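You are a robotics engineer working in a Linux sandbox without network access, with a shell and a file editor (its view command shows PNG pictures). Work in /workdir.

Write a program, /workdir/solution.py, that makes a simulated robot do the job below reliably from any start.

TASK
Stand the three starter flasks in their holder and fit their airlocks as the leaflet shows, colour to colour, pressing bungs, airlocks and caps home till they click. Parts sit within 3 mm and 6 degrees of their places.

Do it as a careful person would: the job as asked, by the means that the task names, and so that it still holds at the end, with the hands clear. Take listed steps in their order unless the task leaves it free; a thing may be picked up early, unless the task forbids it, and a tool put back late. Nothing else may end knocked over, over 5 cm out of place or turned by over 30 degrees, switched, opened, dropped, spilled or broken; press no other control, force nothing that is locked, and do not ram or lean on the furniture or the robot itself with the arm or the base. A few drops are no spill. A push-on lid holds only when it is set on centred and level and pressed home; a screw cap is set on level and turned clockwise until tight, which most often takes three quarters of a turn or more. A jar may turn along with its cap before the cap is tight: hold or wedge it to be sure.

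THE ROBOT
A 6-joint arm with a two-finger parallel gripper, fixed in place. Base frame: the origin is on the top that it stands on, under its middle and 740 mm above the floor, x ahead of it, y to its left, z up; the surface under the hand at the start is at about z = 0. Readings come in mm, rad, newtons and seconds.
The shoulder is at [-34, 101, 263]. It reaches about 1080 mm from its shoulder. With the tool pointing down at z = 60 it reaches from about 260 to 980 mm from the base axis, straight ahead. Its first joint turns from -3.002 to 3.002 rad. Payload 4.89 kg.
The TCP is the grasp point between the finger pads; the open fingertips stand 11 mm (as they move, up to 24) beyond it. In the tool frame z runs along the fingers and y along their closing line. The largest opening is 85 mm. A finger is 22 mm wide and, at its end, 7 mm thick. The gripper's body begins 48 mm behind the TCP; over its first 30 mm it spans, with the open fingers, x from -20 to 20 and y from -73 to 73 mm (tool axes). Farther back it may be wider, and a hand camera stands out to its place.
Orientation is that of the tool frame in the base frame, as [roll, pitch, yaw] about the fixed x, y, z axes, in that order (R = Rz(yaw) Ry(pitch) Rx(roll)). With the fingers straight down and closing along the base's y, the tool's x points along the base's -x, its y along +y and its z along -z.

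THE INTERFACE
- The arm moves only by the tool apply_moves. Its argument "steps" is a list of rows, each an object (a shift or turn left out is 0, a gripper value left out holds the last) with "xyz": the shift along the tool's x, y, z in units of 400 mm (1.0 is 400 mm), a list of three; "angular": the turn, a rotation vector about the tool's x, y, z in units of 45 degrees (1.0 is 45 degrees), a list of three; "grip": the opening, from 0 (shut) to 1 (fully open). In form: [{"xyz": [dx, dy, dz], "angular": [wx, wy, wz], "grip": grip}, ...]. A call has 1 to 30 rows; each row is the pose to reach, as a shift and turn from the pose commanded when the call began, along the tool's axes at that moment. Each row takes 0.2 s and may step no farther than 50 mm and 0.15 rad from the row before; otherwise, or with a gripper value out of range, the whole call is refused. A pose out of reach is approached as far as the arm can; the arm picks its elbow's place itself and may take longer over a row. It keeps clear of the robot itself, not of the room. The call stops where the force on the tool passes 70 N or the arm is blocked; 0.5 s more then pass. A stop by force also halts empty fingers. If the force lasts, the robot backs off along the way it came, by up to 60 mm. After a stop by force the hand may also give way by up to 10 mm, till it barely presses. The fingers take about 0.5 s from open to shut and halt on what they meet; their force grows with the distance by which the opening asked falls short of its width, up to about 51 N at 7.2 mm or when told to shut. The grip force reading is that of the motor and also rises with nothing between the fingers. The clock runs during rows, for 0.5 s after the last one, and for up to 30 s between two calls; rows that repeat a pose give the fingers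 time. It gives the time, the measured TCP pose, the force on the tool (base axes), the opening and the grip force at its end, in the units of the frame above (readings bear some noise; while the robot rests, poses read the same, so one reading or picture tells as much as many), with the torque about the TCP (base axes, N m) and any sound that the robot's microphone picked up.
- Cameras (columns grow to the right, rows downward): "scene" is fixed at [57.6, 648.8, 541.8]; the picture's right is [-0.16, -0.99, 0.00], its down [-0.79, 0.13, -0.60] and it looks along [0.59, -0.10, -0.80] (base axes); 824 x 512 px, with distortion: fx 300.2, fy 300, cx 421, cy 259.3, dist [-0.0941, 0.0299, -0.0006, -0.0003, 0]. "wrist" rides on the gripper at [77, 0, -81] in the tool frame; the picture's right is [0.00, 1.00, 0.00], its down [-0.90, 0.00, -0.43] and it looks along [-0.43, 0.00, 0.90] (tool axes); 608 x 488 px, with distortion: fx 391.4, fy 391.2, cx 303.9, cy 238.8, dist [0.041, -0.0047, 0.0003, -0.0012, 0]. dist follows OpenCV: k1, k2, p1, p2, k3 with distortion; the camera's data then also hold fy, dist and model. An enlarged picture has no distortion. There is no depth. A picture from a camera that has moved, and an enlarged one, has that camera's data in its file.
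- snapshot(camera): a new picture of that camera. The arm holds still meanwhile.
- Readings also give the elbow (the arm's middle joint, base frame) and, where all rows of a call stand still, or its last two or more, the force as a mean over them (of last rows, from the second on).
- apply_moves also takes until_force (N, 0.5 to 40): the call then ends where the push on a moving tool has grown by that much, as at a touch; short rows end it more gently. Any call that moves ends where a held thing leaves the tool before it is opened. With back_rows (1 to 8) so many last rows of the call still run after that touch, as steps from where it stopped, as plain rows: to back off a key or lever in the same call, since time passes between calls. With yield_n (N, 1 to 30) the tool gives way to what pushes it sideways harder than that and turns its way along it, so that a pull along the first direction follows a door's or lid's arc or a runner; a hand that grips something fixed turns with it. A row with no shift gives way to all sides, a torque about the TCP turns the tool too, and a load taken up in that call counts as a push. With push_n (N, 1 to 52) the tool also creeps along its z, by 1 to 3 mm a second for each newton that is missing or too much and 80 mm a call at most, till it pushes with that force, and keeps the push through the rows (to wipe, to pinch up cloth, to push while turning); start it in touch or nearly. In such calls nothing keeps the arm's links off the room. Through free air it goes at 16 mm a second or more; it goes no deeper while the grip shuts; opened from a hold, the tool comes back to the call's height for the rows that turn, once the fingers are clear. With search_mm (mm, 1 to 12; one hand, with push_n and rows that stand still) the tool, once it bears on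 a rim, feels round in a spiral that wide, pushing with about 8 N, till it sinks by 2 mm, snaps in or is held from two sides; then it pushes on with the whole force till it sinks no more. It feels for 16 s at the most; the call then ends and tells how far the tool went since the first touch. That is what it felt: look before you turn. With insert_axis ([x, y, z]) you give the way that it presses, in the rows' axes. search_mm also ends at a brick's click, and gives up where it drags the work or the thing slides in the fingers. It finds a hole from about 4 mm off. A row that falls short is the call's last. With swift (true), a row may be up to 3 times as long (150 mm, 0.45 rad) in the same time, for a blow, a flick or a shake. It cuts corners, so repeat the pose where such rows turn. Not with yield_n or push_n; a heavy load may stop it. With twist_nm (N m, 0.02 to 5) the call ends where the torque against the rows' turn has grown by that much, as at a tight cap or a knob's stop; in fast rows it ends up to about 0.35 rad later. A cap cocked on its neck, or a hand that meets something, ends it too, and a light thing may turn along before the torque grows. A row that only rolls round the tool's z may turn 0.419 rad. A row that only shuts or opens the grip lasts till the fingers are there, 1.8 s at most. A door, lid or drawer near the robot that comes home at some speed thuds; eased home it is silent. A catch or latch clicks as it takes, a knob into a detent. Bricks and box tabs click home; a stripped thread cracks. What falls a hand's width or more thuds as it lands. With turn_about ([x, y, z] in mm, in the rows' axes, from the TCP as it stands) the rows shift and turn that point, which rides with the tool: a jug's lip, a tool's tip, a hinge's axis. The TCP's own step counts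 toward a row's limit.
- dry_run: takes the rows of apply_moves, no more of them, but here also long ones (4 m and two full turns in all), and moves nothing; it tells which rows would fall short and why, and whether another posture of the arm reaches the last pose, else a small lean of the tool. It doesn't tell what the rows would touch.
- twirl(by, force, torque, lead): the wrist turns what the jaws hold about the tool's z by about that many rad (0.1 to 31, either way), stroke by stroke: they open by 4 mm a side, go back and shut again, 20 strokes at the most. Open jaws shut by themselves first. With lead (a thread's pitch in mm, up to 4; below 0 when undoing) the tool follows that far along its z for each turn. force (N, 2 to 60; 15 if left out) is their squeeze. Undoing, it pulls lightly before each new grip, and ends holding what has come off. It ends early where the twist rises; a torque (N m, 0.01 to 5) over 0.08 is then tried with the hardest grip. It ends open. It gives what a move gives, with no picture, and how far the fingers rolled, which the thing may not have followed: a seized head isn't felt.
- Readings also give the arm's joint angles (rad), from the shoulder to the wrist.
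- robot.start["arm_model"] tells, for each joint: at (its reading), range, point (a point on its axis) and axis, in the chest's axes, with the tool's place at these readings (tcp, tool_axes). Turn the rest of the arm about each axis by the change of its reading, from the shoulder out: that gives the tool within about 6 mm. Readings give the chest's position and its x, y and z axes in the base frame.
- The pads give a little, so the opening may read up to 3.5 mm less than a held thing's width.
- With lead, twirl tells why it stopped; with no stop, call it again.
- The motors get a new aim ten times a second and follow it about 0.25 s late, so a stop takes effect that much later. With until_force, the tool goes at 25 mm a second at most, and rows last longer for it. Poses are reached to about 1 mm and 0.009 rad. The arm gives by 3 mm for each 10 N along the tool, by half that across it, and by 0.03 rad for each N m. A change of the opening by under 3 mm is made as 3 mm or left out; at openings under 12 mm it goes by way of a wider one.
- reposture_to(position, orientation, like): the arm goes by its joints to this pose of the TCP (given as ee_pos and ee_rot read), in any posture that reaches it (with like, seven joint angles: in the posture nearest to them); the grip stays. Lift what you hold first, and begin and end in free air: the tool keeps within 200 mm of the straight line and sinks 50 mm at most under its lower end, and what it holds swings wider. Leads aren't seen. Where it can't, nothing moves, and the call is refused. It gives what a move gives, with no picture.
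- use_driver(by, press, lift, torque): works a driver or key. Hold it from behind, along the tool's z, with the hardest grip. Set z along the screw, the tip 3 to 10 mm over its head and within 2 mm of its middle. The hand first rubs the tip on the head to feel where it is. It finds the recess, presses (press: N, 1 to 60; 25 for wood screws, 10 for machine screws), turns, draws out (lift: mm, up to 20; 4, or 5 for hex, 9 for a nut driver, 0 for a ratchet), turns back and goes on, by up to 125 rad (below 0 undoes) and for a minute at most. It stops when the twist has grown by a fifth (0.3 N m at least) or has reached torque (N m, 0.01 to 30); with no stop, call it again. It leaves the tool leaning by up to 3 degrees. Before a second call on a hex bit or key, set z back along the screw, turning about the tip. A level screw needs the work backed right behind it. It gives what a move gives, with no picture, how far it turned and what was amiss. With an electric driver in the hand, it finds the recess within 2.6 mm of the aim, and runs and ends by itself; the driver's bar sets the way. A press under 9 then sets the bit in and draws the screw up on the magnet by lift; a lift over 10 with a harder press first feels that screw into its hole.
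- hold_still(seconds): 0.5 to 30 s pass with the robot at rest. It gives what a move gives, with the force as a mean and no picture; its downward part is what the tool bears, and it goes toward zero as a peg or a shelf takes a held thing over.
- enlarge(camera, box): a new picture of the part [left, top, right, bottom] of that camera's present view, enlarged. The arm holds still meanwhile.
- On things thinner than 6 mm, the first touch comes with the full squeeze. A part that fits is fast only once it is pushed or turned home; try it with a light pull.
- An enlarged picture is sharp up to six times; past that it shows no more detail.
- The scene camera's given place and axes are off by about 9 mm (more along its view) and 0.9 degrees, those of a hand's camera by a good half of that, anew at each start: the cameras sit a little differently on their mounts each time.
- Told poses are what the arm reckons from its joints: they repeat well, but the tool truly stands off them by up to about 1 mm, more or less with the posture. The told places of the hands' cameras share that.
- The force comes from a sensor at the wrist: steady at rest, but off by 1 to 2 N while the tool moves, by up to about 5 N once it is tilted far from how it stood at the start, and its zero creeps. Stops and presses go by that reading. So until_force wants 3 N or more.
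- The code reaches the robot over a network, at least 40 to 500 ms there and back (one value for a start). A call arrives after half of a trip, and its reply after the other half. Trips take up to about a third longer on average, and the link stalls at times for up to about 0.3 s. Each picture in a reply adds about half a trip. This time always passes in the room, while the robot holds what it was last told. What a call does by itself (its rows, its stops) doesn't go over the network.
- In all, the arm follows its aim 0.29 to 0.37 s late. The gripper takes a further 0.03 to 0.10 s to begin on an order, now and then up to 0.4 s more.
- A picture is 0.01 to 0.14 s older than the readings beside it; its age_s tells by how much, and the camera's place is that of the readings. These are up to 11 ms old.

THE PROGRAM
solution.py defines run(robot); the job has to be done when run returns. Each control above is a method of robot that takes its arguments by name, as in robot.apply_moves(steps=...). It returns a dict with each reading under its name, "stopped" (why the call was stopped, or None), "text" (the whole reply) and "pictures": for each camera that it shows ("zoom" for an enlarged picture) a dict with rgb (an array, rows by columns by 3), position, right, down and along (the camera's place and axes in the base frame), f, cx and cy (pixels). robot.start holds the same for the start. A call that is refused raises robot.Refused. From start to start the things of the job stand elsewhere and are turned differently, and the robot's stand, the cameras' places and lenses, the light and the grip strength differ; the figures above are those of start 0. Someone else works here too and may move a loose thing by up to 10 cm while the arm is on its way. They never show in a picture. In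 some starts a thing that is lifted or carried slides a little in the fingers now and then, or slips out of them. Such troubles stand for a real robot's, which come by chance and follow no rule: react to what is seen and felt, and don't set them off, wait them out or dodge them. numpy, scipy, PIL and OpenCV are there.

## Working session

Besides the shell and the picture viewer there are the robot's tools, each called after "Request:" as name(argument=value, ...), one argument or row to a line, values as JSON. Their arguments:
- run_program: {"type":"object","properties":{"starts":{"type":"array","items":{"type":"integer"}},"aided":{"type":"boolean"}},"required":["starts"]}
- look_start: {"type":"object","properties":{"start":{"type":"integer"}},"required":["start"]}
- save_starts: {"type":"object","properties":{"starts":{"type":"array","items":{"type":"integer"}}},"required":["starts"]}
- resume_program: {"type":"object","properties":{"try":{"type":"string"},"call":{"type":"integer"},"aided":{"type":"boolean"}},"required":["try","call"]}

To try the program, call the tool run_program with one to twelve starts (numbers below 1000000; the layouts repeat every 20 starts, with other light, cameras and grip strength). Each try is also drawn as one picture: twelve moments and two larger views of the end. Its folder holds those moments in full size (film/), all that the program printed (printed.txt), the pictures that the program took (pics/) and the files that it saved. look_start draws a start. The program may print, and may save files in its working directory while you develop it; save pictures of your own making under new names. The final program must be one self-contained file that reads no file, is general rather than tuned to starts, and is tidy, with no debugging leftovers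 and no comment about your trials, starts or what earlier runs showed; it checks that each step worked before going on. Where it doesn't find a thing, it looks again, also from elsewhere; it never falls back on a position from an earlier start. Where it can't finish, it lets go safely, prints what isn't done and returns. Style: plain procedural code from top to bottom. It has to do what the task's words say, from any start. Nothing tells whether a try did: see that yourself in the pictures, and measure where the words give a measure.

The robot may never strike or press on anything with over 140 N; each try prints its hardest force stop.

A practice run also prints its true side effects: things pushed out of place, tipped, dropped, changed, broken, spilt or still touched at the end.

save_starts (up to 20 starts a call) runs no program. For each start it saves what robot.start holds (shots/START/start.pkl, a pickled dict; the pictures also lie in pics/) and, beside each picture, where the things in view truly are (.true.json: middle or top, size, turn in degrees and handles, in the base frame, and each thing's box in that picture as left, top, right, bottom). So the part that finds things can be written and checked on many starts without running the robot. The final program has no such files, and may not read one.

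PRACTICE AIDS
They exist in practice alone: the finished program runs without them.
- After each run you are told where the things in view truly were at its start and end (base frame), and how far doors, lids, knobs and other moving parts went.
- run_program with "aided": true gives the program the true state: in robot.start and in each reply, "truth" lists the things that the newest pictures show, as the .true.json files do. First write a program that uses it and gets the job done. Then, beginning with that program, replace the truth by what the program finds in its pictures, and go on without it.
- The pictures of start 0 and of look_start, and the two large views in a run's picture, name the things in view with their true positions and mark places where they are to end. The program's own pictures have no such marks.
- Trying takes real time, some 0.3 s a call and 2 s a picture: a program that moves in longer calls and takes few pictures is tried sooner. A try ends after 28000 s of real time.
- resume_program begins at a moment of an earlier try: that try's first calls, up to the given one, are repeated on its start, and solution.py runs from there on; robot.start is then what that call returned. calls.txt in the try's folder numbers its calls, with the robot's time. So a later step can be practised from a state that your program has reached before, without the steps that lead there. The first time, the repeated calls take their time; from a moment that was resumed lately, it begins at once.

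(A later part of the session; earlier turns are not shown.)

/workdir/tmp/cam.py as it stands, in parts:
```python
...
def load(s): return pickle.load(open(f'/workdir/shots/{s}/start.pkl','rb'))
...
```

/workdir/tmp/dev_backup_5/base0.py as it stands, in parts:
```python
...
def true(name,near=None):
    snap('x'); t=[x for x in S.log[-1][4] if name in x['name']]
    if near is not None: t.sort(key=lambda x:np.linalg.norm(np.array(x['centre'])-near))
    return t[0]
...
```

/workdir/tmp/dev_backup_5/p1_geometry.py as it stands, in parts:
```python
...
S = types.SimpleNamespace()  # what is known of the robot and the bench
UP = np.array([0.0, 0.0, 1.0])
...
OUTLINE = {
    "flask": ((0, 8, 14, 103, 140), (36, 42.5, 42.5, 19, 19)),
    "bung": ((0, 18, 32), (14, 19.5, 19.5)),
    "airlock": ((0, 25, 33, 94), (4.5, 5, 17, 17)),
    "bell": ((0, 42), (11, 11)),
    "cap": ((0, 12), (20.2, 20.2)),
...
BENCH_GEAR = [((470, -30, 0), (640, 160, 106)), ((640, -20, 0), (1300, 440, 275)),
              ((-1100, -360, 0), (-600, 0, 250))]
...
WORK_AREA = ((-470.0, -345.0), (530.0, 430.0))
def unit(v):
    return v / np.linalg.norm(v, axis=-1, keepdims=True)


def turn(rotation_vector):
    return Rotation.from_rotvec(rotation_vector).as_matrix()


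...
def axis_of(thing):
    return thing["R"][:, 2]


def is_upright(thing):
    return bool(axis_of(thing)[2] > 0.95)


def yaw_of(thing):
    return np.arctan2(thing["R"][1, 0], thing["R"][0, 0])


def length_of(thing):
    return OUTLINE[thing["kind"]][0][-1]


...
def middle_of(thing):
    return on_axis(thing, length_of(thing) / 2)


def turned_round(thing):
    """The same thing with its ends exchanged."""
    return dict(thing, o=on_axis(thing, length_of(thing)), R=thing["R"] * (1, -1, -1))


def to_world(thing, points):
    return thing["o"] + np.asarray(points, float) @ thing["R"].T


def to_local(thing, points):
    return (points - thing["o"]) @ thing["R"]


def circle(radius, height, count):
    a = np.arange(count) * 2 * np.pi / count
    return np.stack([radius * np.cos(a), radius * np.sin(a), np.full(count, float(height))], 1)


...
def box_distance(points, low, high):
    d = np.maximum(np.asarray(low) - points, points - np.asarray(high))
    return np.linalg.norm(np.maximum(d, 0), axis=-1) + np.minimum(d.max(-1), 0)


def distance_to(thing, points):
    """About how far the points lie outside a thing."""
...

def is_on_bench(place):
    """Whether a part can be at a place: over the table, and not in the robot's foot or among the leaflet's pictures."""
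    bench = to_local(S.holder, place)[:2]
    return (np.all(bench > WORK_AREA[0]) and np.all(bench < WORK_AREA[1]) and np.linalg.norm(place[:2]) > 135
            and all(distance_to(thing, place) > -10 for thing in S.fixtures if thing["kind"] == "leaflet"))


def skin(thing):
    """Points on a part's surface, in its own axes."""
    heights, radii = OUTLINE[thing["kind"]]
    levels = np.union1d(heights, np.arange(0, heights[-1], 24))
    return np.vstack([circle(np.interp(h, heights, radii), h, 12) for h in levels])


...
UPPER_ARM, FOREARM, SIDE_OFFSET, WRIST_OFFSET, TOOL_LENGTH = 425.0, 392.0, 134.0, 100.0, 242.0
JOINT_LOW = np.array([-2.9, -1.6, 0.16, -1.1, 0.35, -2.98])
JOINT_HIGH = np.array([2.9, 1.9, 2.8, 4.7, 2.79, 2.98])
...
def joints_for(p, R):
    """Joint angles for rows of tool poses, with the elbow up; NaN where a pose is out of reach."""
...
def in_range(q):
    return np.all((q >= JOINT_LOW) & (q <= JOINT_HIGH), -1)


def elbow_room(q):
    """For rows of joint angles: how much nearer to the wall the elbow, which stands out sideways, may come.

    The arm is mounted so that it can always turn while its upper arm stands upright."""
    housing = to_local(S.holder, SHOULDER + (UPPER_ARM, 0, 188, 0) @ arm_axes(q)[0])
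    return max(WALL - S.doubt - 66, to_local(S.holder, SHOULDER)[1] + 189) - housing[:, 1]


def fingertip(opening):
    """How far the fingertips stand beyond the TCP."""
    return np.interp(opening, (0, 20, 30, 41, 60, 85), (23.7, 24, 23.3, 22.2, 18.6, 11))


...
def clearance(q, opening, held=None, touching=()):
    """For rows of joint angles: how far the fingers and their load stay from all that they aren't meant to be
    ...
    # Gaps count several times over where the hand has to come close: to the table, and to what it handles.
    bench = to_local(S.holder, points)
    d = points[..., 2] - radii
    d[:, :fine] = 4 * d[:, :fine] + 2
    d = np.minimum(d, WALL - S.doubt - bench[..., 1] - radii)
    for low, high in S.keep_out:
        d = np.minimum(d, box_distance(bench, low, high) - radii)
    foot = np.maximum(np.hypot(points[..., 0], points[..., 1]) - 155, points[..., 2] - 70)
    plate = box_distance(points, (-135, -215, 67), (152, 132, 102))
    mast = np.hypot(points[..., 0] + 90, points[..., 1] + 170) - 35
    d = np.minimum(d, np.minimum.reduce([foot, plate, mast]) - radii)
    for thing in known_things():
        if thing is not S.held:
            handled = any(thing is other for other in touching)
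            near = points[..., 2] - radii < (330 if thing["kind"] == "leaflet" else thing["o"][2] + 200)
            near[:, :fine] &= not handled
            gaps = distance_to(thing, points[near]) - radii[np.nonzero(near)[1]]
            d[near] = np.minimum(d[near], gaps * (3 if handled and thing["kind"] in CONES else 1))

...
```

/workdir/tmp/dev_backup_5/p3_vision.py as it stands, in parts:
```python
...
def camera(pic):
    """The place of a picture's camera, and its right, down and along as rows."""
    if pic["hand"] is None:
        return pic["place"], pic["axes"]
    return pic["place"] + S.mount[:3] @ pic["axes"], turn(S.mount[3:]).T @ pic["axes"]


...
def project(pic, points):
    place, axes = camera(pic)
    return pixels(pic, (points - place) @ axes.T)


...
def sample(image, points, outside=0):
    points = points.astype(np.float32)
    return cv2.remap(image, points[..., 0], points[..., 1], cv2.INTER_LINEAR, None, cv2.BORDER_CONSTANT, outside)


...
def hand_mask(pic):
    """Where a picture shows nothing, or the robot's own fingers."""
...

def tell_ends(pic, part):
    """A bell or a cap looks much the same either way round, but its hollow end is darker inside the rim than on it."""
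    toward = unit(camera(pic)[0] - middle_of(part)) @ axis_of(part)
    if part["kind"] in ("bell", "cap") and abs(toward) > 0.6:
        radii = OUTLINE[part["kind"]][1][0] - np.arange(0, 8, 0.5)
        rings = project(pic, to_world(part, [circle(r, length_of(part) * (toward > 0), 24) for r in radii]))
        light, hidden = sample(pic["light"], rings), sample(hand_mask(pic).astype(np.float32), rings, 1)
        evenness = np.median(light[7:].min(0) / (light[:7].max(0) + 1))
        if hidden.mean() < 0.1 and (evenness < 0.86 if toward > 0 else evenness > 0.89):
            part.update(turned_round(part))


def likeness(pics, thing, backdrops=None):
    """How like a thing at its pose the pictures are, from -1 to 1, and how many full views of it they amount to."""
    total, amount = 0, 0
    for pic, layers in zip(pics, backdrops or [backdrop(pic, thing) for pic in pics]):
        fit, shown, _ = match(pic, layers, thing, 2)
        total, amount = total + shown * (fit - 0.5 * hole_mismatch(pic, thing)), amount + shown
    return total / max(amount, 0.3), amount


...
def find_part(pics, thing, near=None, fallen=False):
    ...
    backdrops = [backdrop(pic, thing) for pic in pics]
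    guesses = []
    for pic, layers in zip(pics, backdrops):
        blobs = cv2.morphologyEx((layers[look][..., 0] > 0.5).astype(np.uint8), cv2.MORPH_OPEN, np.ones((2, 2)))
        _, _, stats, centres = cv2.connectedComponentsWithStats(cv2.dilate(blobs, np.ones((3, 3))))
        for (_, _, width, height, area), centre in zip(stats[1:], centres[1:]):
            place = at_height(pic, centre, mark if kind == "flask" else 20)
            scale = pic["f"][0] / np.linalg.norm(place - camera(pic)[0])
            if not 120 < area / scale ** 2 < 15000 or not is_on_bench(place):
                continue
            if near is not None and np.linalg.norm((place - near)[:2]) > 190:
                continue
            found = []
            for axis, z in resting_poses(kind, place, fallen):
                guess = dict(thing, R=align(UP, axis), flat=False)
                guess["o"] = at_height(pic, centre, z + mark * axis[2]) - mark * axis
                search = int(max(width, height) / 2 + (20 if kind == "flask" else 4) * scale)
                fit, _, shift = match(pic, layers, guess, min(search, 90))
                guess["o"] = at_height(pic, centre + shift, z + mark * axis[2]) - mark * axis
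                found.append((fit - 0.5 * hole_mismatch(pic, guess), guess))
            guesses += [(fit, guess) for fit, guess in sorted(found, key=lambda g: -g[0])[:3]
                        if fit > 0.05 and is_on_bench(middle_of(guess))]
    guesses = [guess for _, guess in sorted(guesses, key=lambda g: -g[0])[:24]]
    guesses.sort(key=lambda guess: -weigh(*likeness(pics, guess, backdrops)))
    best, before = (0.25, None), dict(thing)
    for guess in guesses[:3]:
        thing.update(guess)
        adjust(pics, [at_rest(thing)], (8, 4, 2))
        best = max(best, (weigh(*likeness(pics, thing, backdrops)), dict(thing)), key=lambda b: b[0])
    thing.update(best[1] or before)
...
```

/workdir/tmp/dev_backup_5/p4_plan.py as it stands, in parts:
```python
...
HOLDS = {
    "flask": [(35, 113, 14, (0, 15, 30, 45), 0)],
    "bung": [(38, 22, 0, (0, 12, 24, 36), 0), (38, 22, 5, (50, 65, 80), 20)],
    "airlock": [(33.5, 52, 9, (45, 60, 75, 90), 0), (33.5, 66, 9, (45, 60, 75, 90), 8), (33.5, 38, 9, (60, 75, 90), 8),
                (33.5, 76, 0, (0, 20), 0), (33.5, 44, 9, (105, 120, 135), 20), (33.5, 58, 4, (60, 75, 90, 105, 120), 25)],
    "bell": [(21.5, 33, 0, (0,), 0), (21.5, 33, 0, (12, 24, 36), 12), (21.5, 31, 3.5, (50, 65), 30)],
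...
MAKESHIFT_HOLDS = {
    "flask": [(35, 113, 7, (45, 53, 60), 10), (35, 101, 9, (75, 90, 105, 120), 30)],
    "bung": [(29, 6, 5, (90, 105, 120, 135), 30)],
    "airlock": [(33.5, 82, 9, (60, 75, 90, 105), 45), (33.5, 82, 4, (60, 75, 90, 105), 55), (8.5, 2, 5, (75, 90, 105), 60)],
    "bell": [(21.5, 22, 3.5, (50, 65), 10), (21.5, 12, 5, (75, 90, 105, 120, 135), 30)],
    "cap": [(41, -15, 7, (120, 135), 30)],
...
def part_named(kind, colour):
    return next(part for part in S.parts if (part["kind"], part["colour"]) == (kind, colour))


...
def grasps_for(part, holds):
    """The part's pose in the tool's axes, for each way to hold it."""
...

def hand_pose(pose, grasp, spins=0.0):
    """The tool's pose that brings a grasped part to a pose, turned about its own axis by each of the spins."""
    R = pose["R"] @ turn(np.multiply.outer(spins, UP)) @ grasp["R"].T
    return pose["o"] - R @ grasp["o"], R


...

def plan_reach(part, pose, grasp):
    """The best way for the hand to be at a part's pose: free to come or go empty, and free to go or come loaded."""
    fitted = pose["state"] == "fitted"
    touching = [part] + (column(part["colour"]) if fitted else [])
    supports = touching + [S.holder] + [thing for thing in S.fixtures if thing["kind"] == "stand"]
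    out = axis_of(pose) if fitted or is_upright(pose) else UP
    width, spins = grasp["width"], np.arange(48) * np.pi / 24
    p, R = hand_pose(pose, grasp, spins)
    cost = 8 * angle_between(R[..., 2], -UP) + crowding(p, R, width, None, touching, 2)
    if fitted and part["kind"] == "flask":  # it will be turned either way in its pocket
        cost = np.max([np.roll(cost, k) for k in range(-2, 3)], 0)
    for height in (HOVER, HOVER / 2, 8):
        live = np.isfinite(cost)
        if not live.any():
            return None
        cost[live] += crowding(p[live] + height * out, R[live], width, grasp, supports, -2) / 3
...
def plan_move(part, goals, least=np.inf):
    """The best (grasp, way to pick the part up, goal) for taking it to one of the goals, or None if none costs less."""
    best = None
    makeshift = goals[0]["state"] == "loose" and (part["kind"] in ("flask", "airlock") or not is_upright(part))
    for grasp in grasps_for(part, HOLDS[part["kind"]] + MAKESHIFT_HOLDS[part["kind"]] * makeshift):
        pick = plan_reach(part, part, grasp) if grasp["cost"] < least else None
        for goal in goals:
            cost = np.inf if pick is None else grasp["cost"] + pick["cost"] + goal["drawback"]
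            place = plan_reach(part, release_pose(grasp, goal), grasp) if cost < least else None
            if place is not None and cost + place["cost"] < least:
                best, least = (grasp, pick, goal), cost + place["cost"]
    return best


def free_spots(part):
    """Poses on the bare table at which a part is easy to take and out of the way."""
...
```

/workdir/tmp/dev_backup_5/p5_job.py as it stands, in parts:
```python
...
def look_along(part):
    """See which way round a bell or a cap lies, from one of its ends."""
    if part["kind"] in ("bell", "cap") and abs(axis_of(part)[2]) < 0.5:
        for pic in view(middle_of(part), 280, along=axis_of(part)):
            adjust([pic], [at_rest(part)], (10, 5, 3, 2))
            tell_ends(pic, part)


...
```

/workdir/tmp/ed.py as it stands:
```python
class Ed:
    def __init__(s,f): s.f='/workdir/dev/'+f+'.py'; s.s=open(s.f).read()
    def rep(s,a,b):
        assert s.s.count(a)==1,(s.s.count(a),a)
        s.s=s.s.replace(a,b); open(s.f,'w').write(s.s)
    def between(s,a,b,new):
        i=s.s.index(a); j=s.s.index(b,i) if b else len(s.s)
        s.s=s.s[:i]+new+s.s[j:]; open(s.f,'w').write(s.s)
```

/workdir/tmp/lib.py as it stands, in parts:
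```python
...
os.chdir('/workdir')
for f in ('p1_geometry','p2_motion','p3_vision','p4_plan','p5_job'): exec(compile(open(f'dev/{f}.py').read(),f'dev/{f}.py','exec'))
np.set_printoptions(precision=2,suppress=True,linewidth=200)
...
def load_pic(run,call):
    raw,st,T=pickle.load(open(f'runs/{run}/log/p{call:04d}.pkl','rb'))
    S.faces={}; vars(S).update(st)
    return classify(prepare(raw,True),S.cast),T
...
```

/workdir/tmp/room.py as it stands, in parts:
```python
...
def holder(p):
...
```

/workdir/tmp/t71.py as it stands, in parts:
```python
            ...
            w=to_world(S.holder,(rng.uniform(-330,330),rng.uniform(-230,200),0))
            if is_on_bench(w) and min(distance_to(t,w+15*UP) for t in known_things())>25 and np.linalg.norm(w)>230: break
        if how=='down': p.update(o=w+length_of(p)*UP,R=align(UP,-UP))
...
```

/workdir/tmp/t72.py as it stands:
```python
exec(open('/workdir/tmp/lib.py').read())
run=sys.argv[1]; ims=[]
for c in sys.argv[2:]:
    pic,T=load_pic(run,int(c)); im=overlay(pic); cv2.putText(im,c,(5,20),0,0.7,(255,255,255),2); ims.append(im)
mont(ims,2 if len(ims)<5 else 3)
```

View /workdir/tmp/a.png

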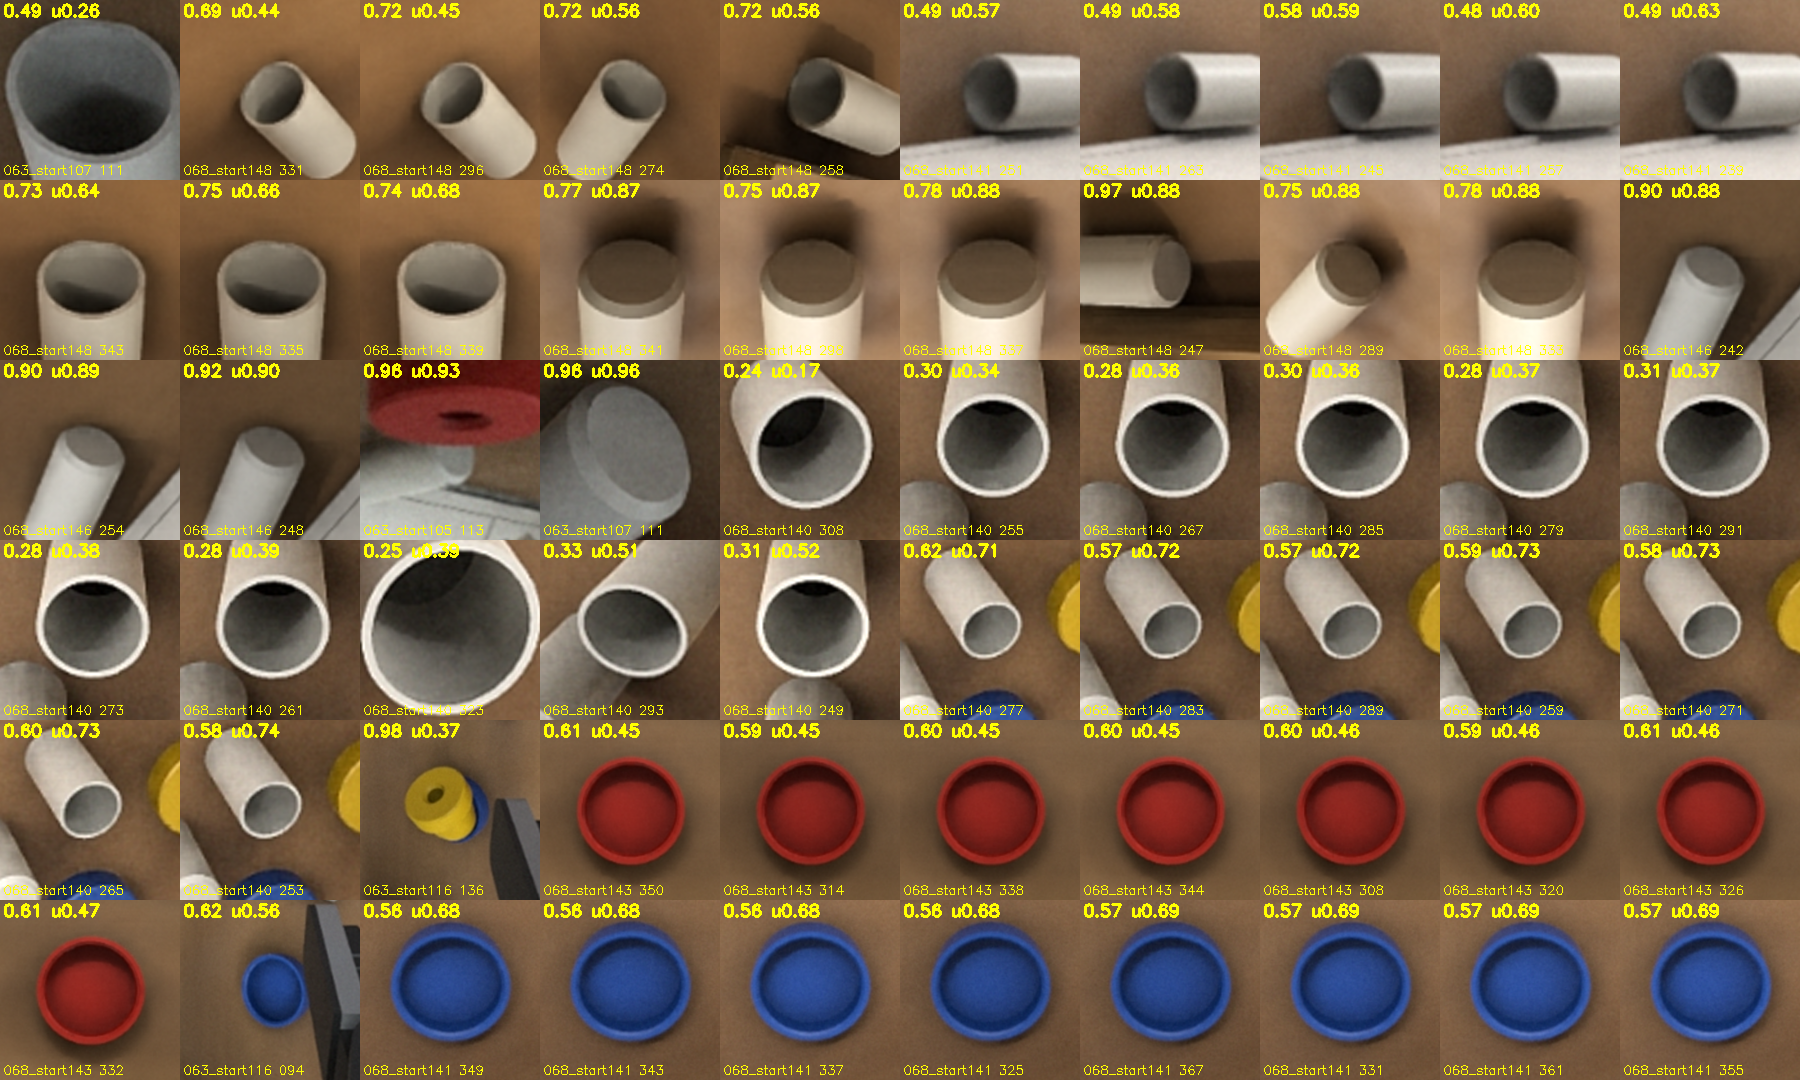

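```bash
cd /workdir; cat > tmp/e90.py <<'EOF'
exec(open('/workdir/tmp/ed.py').read())
e=Ed('p3_vision')
e.between('def tell_ends','def likeness','''def tell_ends(pic, part):
    """A bell or a cap looks much the same either way round, but its hollow end is unevenly dark inside the rim."""
    toward = unit(camera(pic)[0] - middle_of(part)) @ axis_of(part)
    if part["kind"] in ("bell", "cap") and abs(toward) > 0.6:
        radii = OUTLINE[part["kind"]][1][0] - np.arange(0, 10.1, 0.5)
        rings = project(pic, to_world(part, [circle(r, length_of(part) * (toward > 0), 24) for r in radii]))
        light, hidden = sample(pic["light"], rings) + 1, sample(hand_mask(pic).astype(np.float32), rings, 1)
        darkest, lightest = np.percentile(light[8:], (10, 90))
        evenness = max(np.median(light[7:16].min(0) / light[:7].max(0)), darkest / lightest + 0.06)
        if hidden.mean() < 0.1 and (evenness < 0.86 if toward > 0 else evenness > 0.89):
            part.update(turned_round(part))


''')
e=Ed('p4_plan')
e.rep('''    "flask": [(35, 113, 7, (45, 53, 60), 10), (35, 101, 9, (75, 90, 105, 120), 30)],''',
'''    "flask": [(35, 113, 7, (45, 53, 60), 10), (35, 101, 9, (75, 90, 105, 120), 30), (59, 60, 9, (75, 90, 105), 70)],''')
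e.rep('''def hand_pose(pose''','''def end_grasps(part):
    """The same for taking a short part that lies on its side by its two ends."""
    length = length_of(part)
    return [dict(part, o=np.array([x, side * length / 2, fingertip(length) - 7]), R=turn([side * np.pi / 2, 0, 0]),
                 lowest=0, height=length / 2, width=length, cost=70, firm=False)
            for x in (0, -6, 6) for side in (-1, 1) if length < 60 and abs(axis_of(part)[2]) < 0.5]


def hand_pose(pose''')
e.rep('''    supports = touching + [S.holder] + [thing for thing in S.fixtures if thing["kind"] == "stand"]
''','''    supports = touching + [S.holder] + S.fixtures
''')
e.rep('''    for grasp in grasps_for(part, HOLDS[part["kind"]] + MAKESHIFT_HOLDS[part["kind"]] * makeshift):
''','''    holds = HOLDS[part["kind"]] + MAKESHIFT_HOLDS[part["kind"]] * makeshift
    for grasp in grasps_for(part, holds) + end_grasps(part) * makeshift:
''')
e=Ed('p5_job')
e.rep('''    """See which way round a bell or a cap lies, from one of its ends."""
    if part["kind"] in ("bell", "cap") and abs(axis_of(part)[2]) < 0.5:
''','''    """See which way round a bell or a cap is, from one of its ends."""
    if part["kind"] in ("bell", "cap"):
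''')
EOF
python tmp/e90.py
cat > tmp/t83.py <<'EOF'
# plan for a part as it is in a logged picture's state
exec(open('/workdir/tmp/lib.py').read())
for spec in sys.argv[1:]:
    run,call,kind,colour=spec.split(',')
    pic,T=load_pic(run,int(call)); part=part_named(kind,colour); part['state']='loose'; part['moves']=0
    t=time.time(); plan=plan_move(part,free_spots(part))
    print(spec,middle_of(part),axis_of(part),f'{time.time()-t:.1f}s',None if plan is None else (plan[0]['width'],plan[0]['lowest'],plan[0]['o'],plan[0]['cost'],plan[1],axis_of(plan[2])))
EOF
grep -v '^    ' runs/068_start146/full.txt | grep -E "RECOVER|SEARCH" | head -30;  grep -v '^    ' runs/068_start152/full.txt | grep -E "RECOVER|SEARCH" | head
```

```text
  RECOVER yellow flask 63 [ 88.2 481.5 244.2] 0.0
  SEARCH yellow flask 64
  RECOVER yellow flask 68 [230.5 506.1 196.5] 0.0
  SEARCH yellow flask 68
  RECOVER yellow flask 72 [ 89.4 429.  197. ] 0.0
  SEARCH yellow flask 72
  RECOVER yellow flask 76 [ 91.4 430.4 196.4] 0.0
  SEARCH yellow flask 76
  RECOVER yellow flask 80 [ 91.2 430.3 197. ] 0.0
  SEARCH yellow flask 80
  RECOVER yellow flask 84 [ 91.1 430.1 196.6] 0.0
  RECOVER red flask 90 [332.1 205.8 182.1] 0.0
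  SEARCH red flask 91
  RECOVER blue bung 120 [ 86.2 686.5 230.1] 0.0
  SEARCH blue bung 121
  RECOVER bell 217 [-77.8 540.5 126.4] 39.3
  SEARCH bell 217
  RECOVER bell 236 [377.8 192.5  89.2] 59.1
  SEARCH bell 236
  RECOVER bell 242 [-33.9 469.3 171.4] 59.1
  SEARCH bell 242
  RECOVER bell 248 [-34.8 469.5 172.4] 59.1
  SEARCH bell 248
  RECOVER bell 254 [-34.9 468.5 172. ] 59.1
  RECOVER blue flask 30 [ 108.9 -362.3  225.7] 0.0
  SEARCH blue flask 31
  RECOVER blue flask 35 [ 144.7 -283.4  227.3] 0.0
  SEARCH blue flask 35
  RECOVER blue flask 39 [ 126.4 -323.3  210.2] 0.0
  SEARCH blue flask 39
  RECOVER blue flask 57 [263.6 -68.4 355.8] 0.0
  SEARCH blue flask 57
  RECOVER blue flask 61 [  71.9 -322.9  227.2] 0.0
  SEARCH blue flask 61
```

```bash
cd /workdir; python tmp/t83.py 068_start141,245,bell,red 068_start146,72,flask,yellow 068_start146,248,bell,red 068_start152,39,flask,blue 068_start148,247,bell,red 068_start140,255,bell,red 068_start140,255,bell,yellow 068_start140,255,bell,blue
```

```text
068_start141,245,bell,red [ 731.19 -446.21   11.  ] [-0.98  0.18 -0.  ] 0.2s (42, 0, array([-6.  , 21.  , 15.01]), 70, {'cost': np.float64(47.12377979539356), 'spin': np.float64(1.4398966328953218), 'away': array([ 1.63,  8.99, 69.4 ]), 'out': array([0., 0., 1.]), 'opening': 60}, array([-1.  ,  0.03,  0.  ]))
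068_start146,72,flask,yellow [-48.34 402.58  31.07] [-0.95 -0.25 -0.18] 0.3s (59, 60, array([71.  ,  0.  ,  9.79]), np.float64(93.56194490192345), {'cost': np.float64(21.984745516348166), 'spin': np.float64(3.272492347489368), 'away': array([ -9.65, -12.03,  68.28]), 'out': array([0., 0., 1.]), 'opening': 77}, array([-0.66, -0.73, -0.18]))
068_start146,248,bell,red [-79.66 549.61  11.  ] [-0.19  0.98  0.  ] 0.3s (42, 0, array([-6.  , 21.  , 15.01]), 70, {'cost': np.float64(58.929824745303016), 'spin': np.float64(0.2617993877991494), 'away': array([ 0., -0., 70.]), 'out': array([0., 0., 1.]), 'opening': 60}, array([-0.81, -0.59,  0.  ]))
068_start152,39,flask,blue [  32.44 -242.07   70.  ] [ 0. -0.  1.] 0.2s None
068_start148,247,bell,red [168.08 415.65  11.  ] [0.04 1.   0.  ] 0.6s (42, 0, array([  0.  , -21.  ,  15.01]), 70, {'cost': np.float64(10.399958045997142), 'spin': np.float64(2.748893571891069), 'away': array([-26.77,   0.98,  64.67]), 'out': array([0., 0., 1.]), 'opening': 60}, array([-0.73, -0.68, -0.  ]))
068_start140,255,bell,red [249.84 835.91  21.  ] [ 0. -0.  1.] 0.1s (21.5, 33, array([-0.  ,  0.  , 56.89]), np.float64(0.0), {'cost': np.float64(0.0), 'spin': np.float64(1.832595714594046), 'away': array([ 0., -0., 70.]), 'out': array([ 0., -0.,  1.]), 'opening': 39.5}, array([0., 0., 1.]))
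068_start140,255,bell,yellow [187.79 726.24  21.  ] [ 0. -0.  1.] 0.1s (21.5, 33, array([-0.  ,  0.  , 56.89]), np.float64(0.0), {'cost': np.float64(0.0), 'spin': np.float64(2.2252947962927703), 'away': array([ 0., -0., 70.]), 'out': array([ 0., -0.,  1.]), 'opening': 39.5}, array([0., 0., 1.]))
068_start140,255,bell,blue [241.2  793.38  21.  ] [-0. -0.  1.] 0.1s (21.5, 33, array([-0.  ,  0.  , 56.89]), np.float64(0.0), {'cost': np.float64(0.0), 'spin': np.float64(1.832595714594046), 'away': array([-0., -0., 70.]), 'out': array([-0., -0.,  1.]), 'opening': 39.5}, array([0., 0., 1.]))
```

```bash
cd /workdir; cat > tmp/t84.py <<'EOF'
exec(open('/workdir/tmp/lib.py').read())
pic,T=load_pic('068_start152',39); part=part_named('flask','blue'); part['state']='loose'
print(to_local(S.holder,part['o']), S.holder['o'], yaw_of(S.holder))
for g in grasps_for(part,HOLDS['flask']+MAKESHIFT_HOLDS['flask']):
    spins=np.arange(48)*np.pi/24
    p,R=hand_pose(part,g,spins); q=joints_for(p,R); ok=in_range(q)
    if not ok.any(): print(g['lowest'],'none'); continue
    f,r=clearance(q[ok],g['width']+9,None,[part]); er=elbow_room(q[ok])
    i=np.argmax(np.minimum(np.minimum(f,r),er))
    print(g['lowest'],round(np.degrees(np.arctan2(-g['R'][0,2],-g['R'][2,2]))),ok.sum(),f[i].round(1),r[i].round(1),er[i].round(1),R[ok][i][:,2], plan_reach(part,part,g) is not None)
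EOF
python tmp/t84.py; python tmp/t72.py 068_start152 33 35 37 39
```

```text
[ -97.85 -224.91    0.  ] [ 257.25 -340.15   -0.  ] -1.5717770559367412
113 0 46 21.3 23.2 311.3 [-0.  0. -1.] False
113 -15 29 13.6 14.8 351.7 [-0.24  0.1  -0.97] False
113 15 25 13.6 14.8 351.7 [-0.24  0.1  -0.97] False
113 -30 29 16.1 17.1 382.3 [-0.35  0.35 -0.87] False
113 30 25 16.1 17.1 382.3 [-0.35  0.35 -0.87] False
113 -45 27 17.7 24.6 398.7 [-0.35  0.61 -0.71] False
113 45 21 17.7 24.6 398.7 [-0.35  0.61 -0.71] False
113 -45 27 20.7 26.3 398.6 [-0.35  0.61 -0.71] False
113 45 21 20.7 26.3 398.6 [-0.35  0.61 -0.71] False
113 -53 27 22.2 23.4 409.5 [-0.31  0.74 -0.6 ] False
113 53 19 22.2 23.4 409.5 [-0.31  0.74 -0.6 ] False
113 -60 27 23.9 23.5 424.2 [-0.22  0.84 -0.5 ] False
113 60 17 23.9 23.5 424.2 [-0.22  0.84 -0.5 ] False
101 -75 27 18.2 31.6 454.0 [-0.13  0.96 -0.26] False
101 75 10 9.4 32.1 403.3 [-0.48  0.84 -0.26] False
101 -90 26 19.2 50.3 490.5 [-0.  1.  0.] False
101 90 1 -1.0 -90.8 286.5 [-0.71 -0.71  0.  ] False
101 -105 31 1.5 -2.4 716.6 [0.84 0.48 0.26] False
101 105 11 7.2 -20.6 412.9 [-0.48  0.84  0.26] False
101 -120 35 -8.9 -67.9 850.8 [ 0.87 -0.    0.5 ] False
101 120 24 -8.9 -67.9 850.8 [ 0.87 -0.    0.5 ] False
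60 -75 27 18.6 30.9 483.7 [-0.    0.97 -0.26] False
60 75 10 0.7 -7.9 407.6 [-0.48  0.84 -0.26] False
60 -90 27 15.7 13.0 524.3 [ 0.13  0.99 -0.  ] False
60 90 1 -15.0 -95.0 300.7 [-0.71 -0.71  0.  ] False
60 -105 31 -16.1 -42.4 814.1 [0.96 0.13 0.26] False
60 105 11 0.8 -60.6 416.5 [-0.48  0.84  0.26] False
```

View /workdir/tmp/a.png

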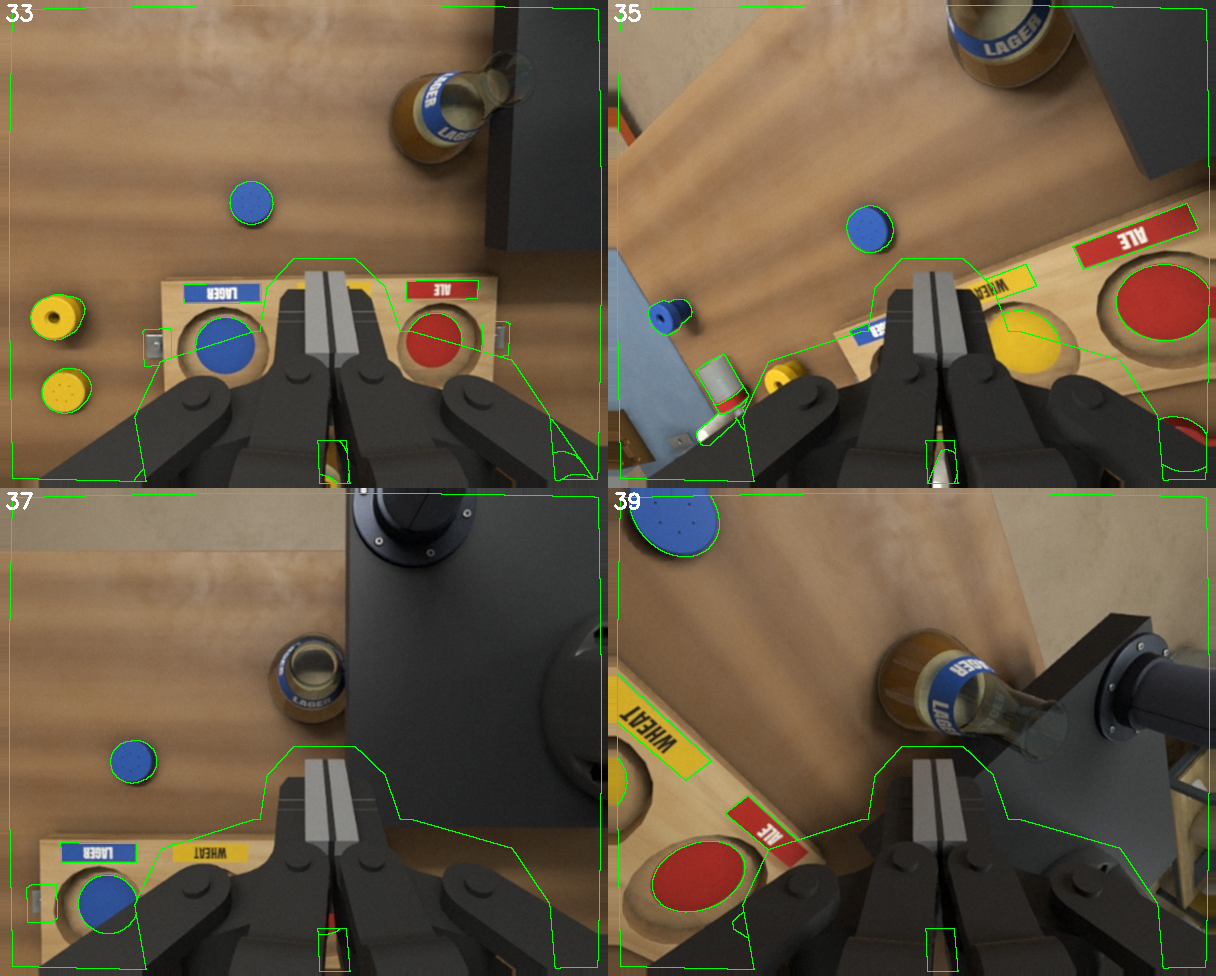

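```bash
cd /workdir; ls runs | grep -E "start(2|22|42|62|82|102|122)$"; ls tmp | tr '\n' ' '; ls shots | head -50 | tr '\n' ' '
```

```text
034_start22
036_start22
037_start22
038_start22
061_start62
a.png b.png b1.py b2.py b3.py b4.py b5.py b6.py b7.py ba.py bench.pkl cal8.npy cam.py cmp.py col.py dev_backup_1 dev_backup_2 dev_backup_3 dev_backup_4 dev_backup_5 e90.py ed.py ends.pkl holders.pkl lay.txt lib.py m0.png m1.png m2.png m3.png m4.png mont.py o1.txt o2.txt plate.py prof.py rect.py room.py seg.py shape.pkl shape.py t1.py t10.py t11.py t12.py t13.py t14.py t2.py t20.py t21.py t22.py t23.py t24.py t25.py t26.py t3.py t30.py t31.py t32.py t33.py t34.py t35.py t36.py t37.py t38.py t39.py t4.py t40.py t41.py t42.py t5.py t50.py t51.py t52.py t53.py t54.py t55.py t56.py t57.py t58.py t59.py t6.py t60.py t61.py t62.py t63.py t64.py t65.pkl t65.py t66.py t67.pkl t67.py t7.py t70.py t71.py t72.py t8.py t80.py t81.py t82.py t83.py t84.py t9.py tr.py w.py w1.txt w2.txt x_drop.py x_flasks.py x_h33.py x_nudge.py x_press.py x_press2.py x_probe.py x_rock.py x_scan.py x_scan2.py x_stress.py x_text.py x_tuck.py x_yellow.py 0 1 10 100 101 102 103 104 105 106 107 108 109 11 110 111 112 113 114 115 116 117 118 119 12 13 14 15 16 17 18 19 2 20 21 22 23 24 25 26 27 28 29 3 30 31 32 33 34 35 
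```

Request:
look_start(
  start=42,
)

```text
time: 0.0
ee_pos: [455.0, 55.1, 324.5]
ee_rot: [-3.141, 0.0, 3.14]
wrist_force: [0.0, 0.0, 0.0]
torque: [0.0, 0.0, 0.0]
grip_width: 85.0
grip_force: 0.1
joint angles: [-0.204, -0.239, 0.0, 2.093, 1.854, 1.571, -0.202]
elbow: [-37.0, 26.9, 676.1]
chest position: [-0.0, 0.0, 262.9]
chest axes: [[1.0, -0.0004, 0.0], [0.0004, 1.0, 0.0], [0.0, 0.0, 1.0]]
pictures: runs/069_start42/pics/000_scene.png, runs/069_start42/pics/000_wrist.png
```

View /workdir/runs/069_start42/pics/000_scene.png

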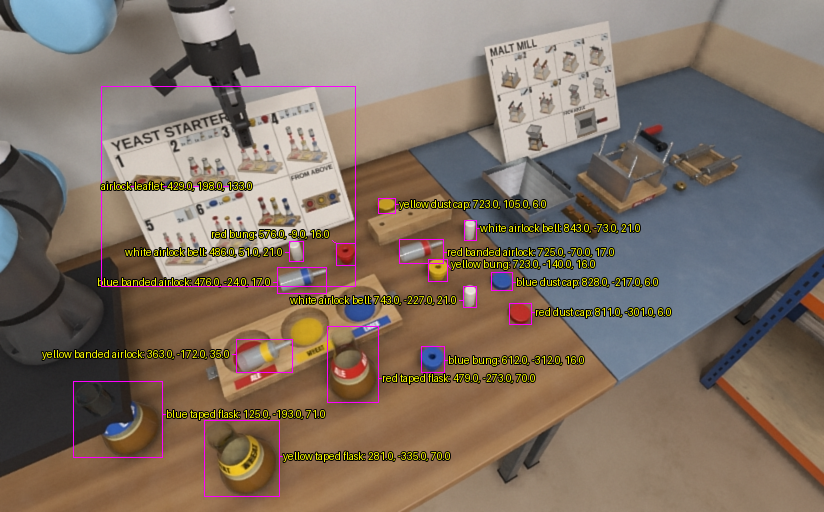

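```bash
cd /workdir; for r in 036 037 038; do echo == $r; cut -c1-200 runs/${r}_start22/printed.txt | tail -40; done; cat runs/061_start62/printed.txt | cut -c1-200; python - <<'EOF'
import json,glob
for s in (2,22,42,62,82,102):
    for f in glob.glob(f'/workdir/shots/{s}/**/*scene*.true.json',recursive=True):
        T=json.load(open(f))
        T=T if isinstance(T,list) else T.get('things',T)
        print(s,[(t['name'],t['centre'],t['tilt'],t['yaw']) for t in T if 'flask' in t['name'] and 'holder' not in t['name']])
EOF
```

```text
== 036
== 037
    1 t3.3 n3  p [419.4 219.9 360.2] off [-0.3  0.   0.2] F [-0.3  0.  -1.1] T [0.01, -0.02, -0.02] w 85.1  
    2 t5.9 n9  p [465.  -68.8 375. ] off [ 0.2 -0.3  0.3] F [-0.6  0.3  0. ] T [-0.03, -0.07, 0.05] w 85.1  
7.853981633974482 [ 125.  -197.4  139.2] [ 0.   0.5 -0.9] [ 1. -0.  0.]
    4 t14.5 n20  p [ 125.1 -232.2  199.6] off [ 0.1  0.2 -0.3] F [-0.1  0.3  0.5] T [-0.04, 0.02, -0.02] w 53.1  
    6 t15.9 n2  p [ 125.3 -212.   165.5] off [ 0.1 -0.  -0.2] F [0.2 0.2 0.7] T [-0.07, 0.04, -0.02] w 53.1  
    7 t17.9 n2 {'until_force': 8} p [ 125.4 -197.2  139.5] off [0.5 0.2 0. ] F [0.4 0.3 0.6] T [-0.04, 0.05, 0.02] w 53.1  
    8 t19.0 n1  p [ 124.9 -197.3  139.6] off [0.  0.1 0.1] F [2.7 0.2 1.5] T [-0.08, 0.65, 0.26] w 35.8  
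    9 t20.1 n1 {'until_force': 10} p [ 124.9 -197.3  139.5] off [0. 0. 0.] F [-0.4  0.4  0.7] T [-0.15, -0.33, 0.17] w 35.8  stopped in row 1: the force on the tool changed by as much a
[{'name': 'blue taped flask', 'centre': [125.0, -193.0, 71.0], 'size': [85.0, 85.0, 140.0], 'yaw': 178.0, 'tilt': 0, 'foot_top_z': [1.0, 141.0]}]
    11 t21.4 n1  p [ 124.9 -197.3  139.3] off [ 0.   0.1 -0.2] F [ 2.7 -0.1  0.4] T [0.02, 0.79, 0.24] w 35.8  
    12 t22.6 n1 {'until_force': 10} p [ 124.9 -197.5  139.2] off [0. 0. 0.] F [-2.5  0.8  0.7] T [0.0, -0.77, -0.2] w 35.8  stopped in row 1: the force on the tool changed by as much a
[{'name': 'blue taped flask', 'centre': [125.0, -193.0, 71.0], 'size': [85.0, 85.0, 140.0], 'yaw': 178.0, 'tilt': 0, 'foot_top_z': [1.0, 141.0]}]
    14 t23.9 n1  p [ 124.9 -197.4  139.1] off [ 0.  -0.  -0.4] F [ 2.4 -0.5  0.6] T [-0.02, 0.85, 0.06] w 35.8  
    15 t24.9 n2 {'until_force': 10} p [ 124.9 -197.4  139.2] off [0. 0. 0.] F [-3.   0.3  0.5] T [-0.08, -0.83, -0.1] w 35.8  stopped in row 1: the force on the tool changed by as much a
[{'name': 'blue taped flask', 'centre': [125.0, -193.0, 71.0], 'size': [85.0, 85.0, 140.0], 'yaw': 178.0, 'tilt': 0, 'foot_top_z': [1.0, 141.0]}]
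    17 t26.2 n1  p [ 124.9 -197.4  139.2] off [ 0.  -0.  -0.3] F [ 2.2 -0.7  0.8] T [-0.02, 0.82, 0.07] w 35.8  
    18 t27.4 n1  p [ 124.9 -197.4  140.2] off [ 0.  -0.   0.7] F [-0.1  0.2  0.5] T [-0.03, -0.01, -0.03] w 53.1  
    19 t28.7 n3  p [ 125.  -231.9  200.6] off [0.1 0.5 0.5] F [-0.1  0.4  0.2] T [-0.03, -0.01, -0.04] w 53.1  
== 038
    1 t3.3 n3  p [419.4 219.9 360.2] off [-0.3  0.   0.2] F [-0.3  0.  -1.1] T [0.01, -0.02, -0.02] w 85.1  
    2 t5.9 n9  p [464.6 -68.5 375.1] off [-0.2  0.   0.4] F [-0.8  0.3 -0.2] T [-0.05, -0.1, 0.03] w 85.1  
7.853981633974482 [ 125.  -197.4  139.2] [ 0.   0.5 -0.9] [ 1. -0.  0.]
    4 t14.6 n20  p [ 125.2 -232.1  199.7] off [ 0.2  0.3 -0.2] F [0.  0.2 0.3] T [-0.02, 0.01, -0.02] w 53.1  
    6 t16.0 n2  p [ 126.3 -212.6  165.4] off [ 0.9 -0.6 -0.2] F [0.  0.4 0.7] T [-0.09, 0.0, -0.04] w 53.1  
    7 t17.9 n2 {'until_force': 8} p [ 124.5 -197.   139.2] off [ 0.4 -0.2 -0.3] F [0.4 0.2 0.8] T [-0.06, 0.05, 0.02] w 53.1  
    8 t19.3 n1  p [ 125.  -197.2  139.4] off [ 0.9 -0.4 -0.1] F [-0.3 -2.8  0.4] T [-0.02, -0.33, -0.2] w 35.8  
    9 t20.2 n1  p [ 125.  -197.2  139.5] off [ 0.9 -0.4 -2. ] F [-0.6 -1.9 -6.4] T [-0.13, -0.35, 0.15] w 35.8  
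    10 t21.2 n1  p [ 124.9 -197.   139.8] off [ 0.8 -0.2 -3.7] F [  1.9  -3.9 -13.7] T [-0.09, 0.59, 0.19] w 35.8  
    11 t22.1 n1  p [ 124.9 -197.   139.9] off [ 0.8 -0.2 -5.6] F [ -0.7  -4.7 -17.1] T [-0.13, -0.21, -0.1] w 35.8  
    12 t23.1 n1  p [ 124.9 -196.9  140.1] off [ 0.8 -0.1 -7.4] F [ -1.   -7.4 -26.2] T [-0.18, -0.16, 0.15] w 35.8  
[{'name': 'blue taped flask', 'centre': [125.0, -193.0, 71.0], 'size': [85.0, 85.0, 140.0], 'yaw': 178.0, 'tilt': 0, 'foot_top_z': [1.0, 141.0]}]
    14 t24.3 n1  p [ 124.9 -197.   140.1] off [ 0.8 -0.2  0.6] F [-0.3  1.5  5.1] T [-0.05, -0.26, -0.16] w 35.8  
    15 t25.3 n1  p [ 124.8 -197.1  139.9] off [0.7 1.2 0.4] F [3.  3.9 4.4] T [0.06, -0.33, 0.18] w 35.8  
    16 t26.2 n1  p [ 124.9 -197.2  139.6] off [0.8 2.6 0.1] F [5.5 7.3 6.8] T [0.05, 0.69, 0.24] w 35.8  
    17 t27.2 n1  p [ 124.9 -197.3  139.4] off [ 0.8  4.  -0.1] F [-1.2 12.3  3.8] T [0.14, -0.81, -0.11] w 35.8  
    18 t28.1 n1  p [ 125.1 -197.5  139. ] off [ 1.   5.3 -0.5] F [ 2.7 14.8  4.4] T [0.29, 0.73, 0.29] w 35.8  
    19 t29.0 n1  p [ 125.1 -197.7  138.7] off [ 1.   6.6 -0.8] F [-3.4 20.9  6.3] T [0.34, -0.7, -0.1] w 35.8  
[{'name': 'blue taped flask', 'centre': [125.0, -193.0, 71.0], 'size': [85.0, 85.0, 140.0], 'yaw': 178.0, 'tilt': 0, 'foot_top_z': [1.0, 141.0]}]
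    21 t30.3 n1  p [ 125.1 -197.4  138.6] off [ 1.  -0.6 -0.9] F [ 3.2 -2.4  0.6] T [0.01, 0.68, 0.22] w 35.8  
    22 t31.2 n1  p [ 125.1 -197.2  138.6] off [-0.5 -0.4 -0.9] F [-5.1 -2.8  0.7] T [-0.1, -0.79, -0.05] w 35.8  
    23 t32.2 n1  p [ 125.2 -197.2  138.6] off [-1.9 -0.4 -0.9] F [-5.   0.   2.4] T [0.07, 0.91, 0.09] w 35.8  
    24 t33.1 n1  p [ 125.3 -197.2  138.6] off [-3.3 -0.4 -0.9] F [-18.7   0.9   0.5] T [-0.4, -0.76, -0.08] w 35.8  
[{'name': 'blue taped flask', 'centre': [125.0, -193.0, 71.0], 'size': [85.0, 85.0, 140.0], 'yaw': 178.0, 'tilt': 0, 'foot_top_z': [1.0, 141.0]}]
    26 t34.4 n1  p [ 125.2 -197.1  138.6] off [ 1.1 -0.3 -0.9] F [ 0.3 -2.7  0.7] T [-0.18, -0.17, 0.35] w 35.8  
    27 t35.5 n1  p [ 124.8 -196.2  138.6] off [ 0.7  0.6 -0.9] F [0.1 0.2 0.6] T [-0.05, 0.03, -0.01] w 53.1  
    28 t36.9 n3  p [ 124.8 -231.4  199.7] off [ 0.7  0.4 -0.4] F [0.2 0.3 0.2] T [-0.05, 0.04, -0.02] w 53.1  
blue flask: it was not found
blue flask: there is no room to take it
blue flask: there is no room to take it
blue flask: there is no room to take it
END red tilt 0 [6.0, 146.0] centre in holder [-0.6 -0.5 76. ] est [-1.4 -1.9 76.3]
END yellow tilt 4 [4.0, 153.0] centre in holder [ 3.4  2.5 78. ] est [ 3.1  1.4 78.8]
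END blue tilt 0 [1.0, 141.0] centre in holder [-422.6  -49.6   71. ] est [-280.   375.3   31.1]
cpu 67
Not done: blue flask, blue bung, blue airlock, blue bell, blue cap
2 [('red taped flask', [479.0, -273.0, 70.0], 0, -174.0), ('yellow taped flask', [281.0, -335.0, 70.0], 0, 48.0), ('blue taped flask', [125.0, -193.0, 71.0], 0, 178.0)]
22 [('red taped flask', [479.0, -273.0, 70.0], 0, -174.0), ('yellow taped flask', [281.0, -335.0, 70.0], 0, 48.0), ('blue taped flask', [125.0, -193.0, 71.0], 0, 178.0)]
42 [('red taped flask', [479.0, -273.0, 70.0], 0, -174.0), ('yellow taped flask', [281.0, -335.0, 70.0], 0, 48.0), ('blue taped flask', [125.0, -193.0, 71.0], 0, 178.0)]
62 [('red taped flask', [479.0, -273.0, 70.0], 0, -174.0), ('yellow taped flask', [281.0, -335.0, 70.0], 0, 48.0), ('blue taped flask', [125.0, -193.0, 71.0], 0, 178.0)]
82 [('red taped flask', [479.0, -273.0, 70.0], 0, -174.0), ('yellow taped flask', [281.0, -335.0, 70.0], 0, 48.0), ('blue taped flask', [125.0, -193.0, 71.0], 0, 178.0)]
102 [('red taped flask', [479.0, -273.0, 70.0], 0, -174.0), ('yellow taped flask', [281.0, -335.0, 70.0], 0, 48.0), ('blue taped flask', [125.0, -193.0, 71.0], 0, 178.0)]cut: runs/036_start22/printed.txt: No such file or directory
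```

```bash
cd /workdir; cat > tmp/e91.py <<'EOF'
exec(open('/workdir/tmp/ed.py').read())
e=Ed('p1_geometry')
e.between('def is_on_bench','def skin','''def is_on_bench(place, rolled):
    """Whether a part can be at a place: over the table, farther toward its ends if it has rolled, and not in the
    robot's foot, the gear or the leaflet's pictures."""
    bench, more = to_local(S.holder, place), np.array([130.0 * rolled, 0])
    return (np.all(bench[:2] > WORK_AREA[0] - more) and np.all(bench[:2] < WORK_AREA[1] + more)
            and np.linalg.norm(place[:2]) > 135 and all(box_distance(bench, *box) > 0 for box in BENCH_GEAR)
            and all(distance_to(thing, place) > -10 for thing in S.fixtures if thing["kind"] == "leaflet"))


''')
e.rep('''JOINT_LOW = ''','''PLATE = ((-135, -215, 67), (152, 132, 102))  # overhangs the robot's foot
JOINT_LOW = ''')
e.rep('''    plate = box_distance(points, (-135, -215, 67), (152, 132, 102))
''','')
e.rep("np.minimum.reduce([foot, plate, mast])","np.minimum.reduce([foot, box_distance(points, *PLATE), mast])")
e=Ed('p3_vision')
e.rep("not is_on_bench(place):","not is_on_bench(place, fallen):")
e.rep("is_on_bench(middle_of(guess))","is_on_bench(middle_of(guess), fallen)")
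e=Ed('p4_plan')
e.rep('''def plan_reach(part''','''def way_up(pose):
    """The way in which a part is lifted from a pose: along its axis or plumb, and out from under the robot's plate."""
    out = axis_of(pose) if pose["state"] == "fitted" or is_upright(pose) else UP
    gap = (middle_of(pose) - np.clip(middle_of(pose), *PLATE)) * (1, 1, 0)
    return unit(out + unit(gap)) if pose["state"] == "loose" and 0 < np.linalg.norm(gap) < 42 else out


def plan_reach(part''')
e.rep('''    out = axis_of(pose) if fitted or is_upright(pose) else UP
    width, spins = grasp["width"], np.arange(48) * np.pi / 24
''','''    out, width, spins = way_up(pose), grasp["width"], np.arange(48) * np.pi / 24
''')
EOF
python tmp/e91.py; python tmp/t83.py 068_start152,39,flask,blue; sed -i 's/is_on_bench(w)/is_on_bench(w,False)/' tmp/t71.py; grep -n "is_on_bench" dev/*.py
```

```text
068_start152,39,flask,blue [  32.44 -242.07   70.  ] [ 0. -0.  1.] 1.3s (35, 113, array([ 92.4,   0. , 101.2]), np.float64(11.780972450961723), {'cost': np.float64(8.652251149220458), 'spin': np.float64(2.6179938779914944), 'away': array([ 42.87, -24.75,  49.5 ]), 'out': array([ 0.  , -0.71,  0.71]), 'opening': 53}, array([0., 0., 1.]))
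dev/p1_geometry.py:173:def is_on_bench(place, rolled):
dev/p3_vision.py:496:            if not 120 < area / scale ** 2 < 15000 or not is_on_bench(place, fallen):
dev/p3_vision.py:509:                        if fit > 0.05 and is_on_bench(middle_of(guess), fallen)]
```

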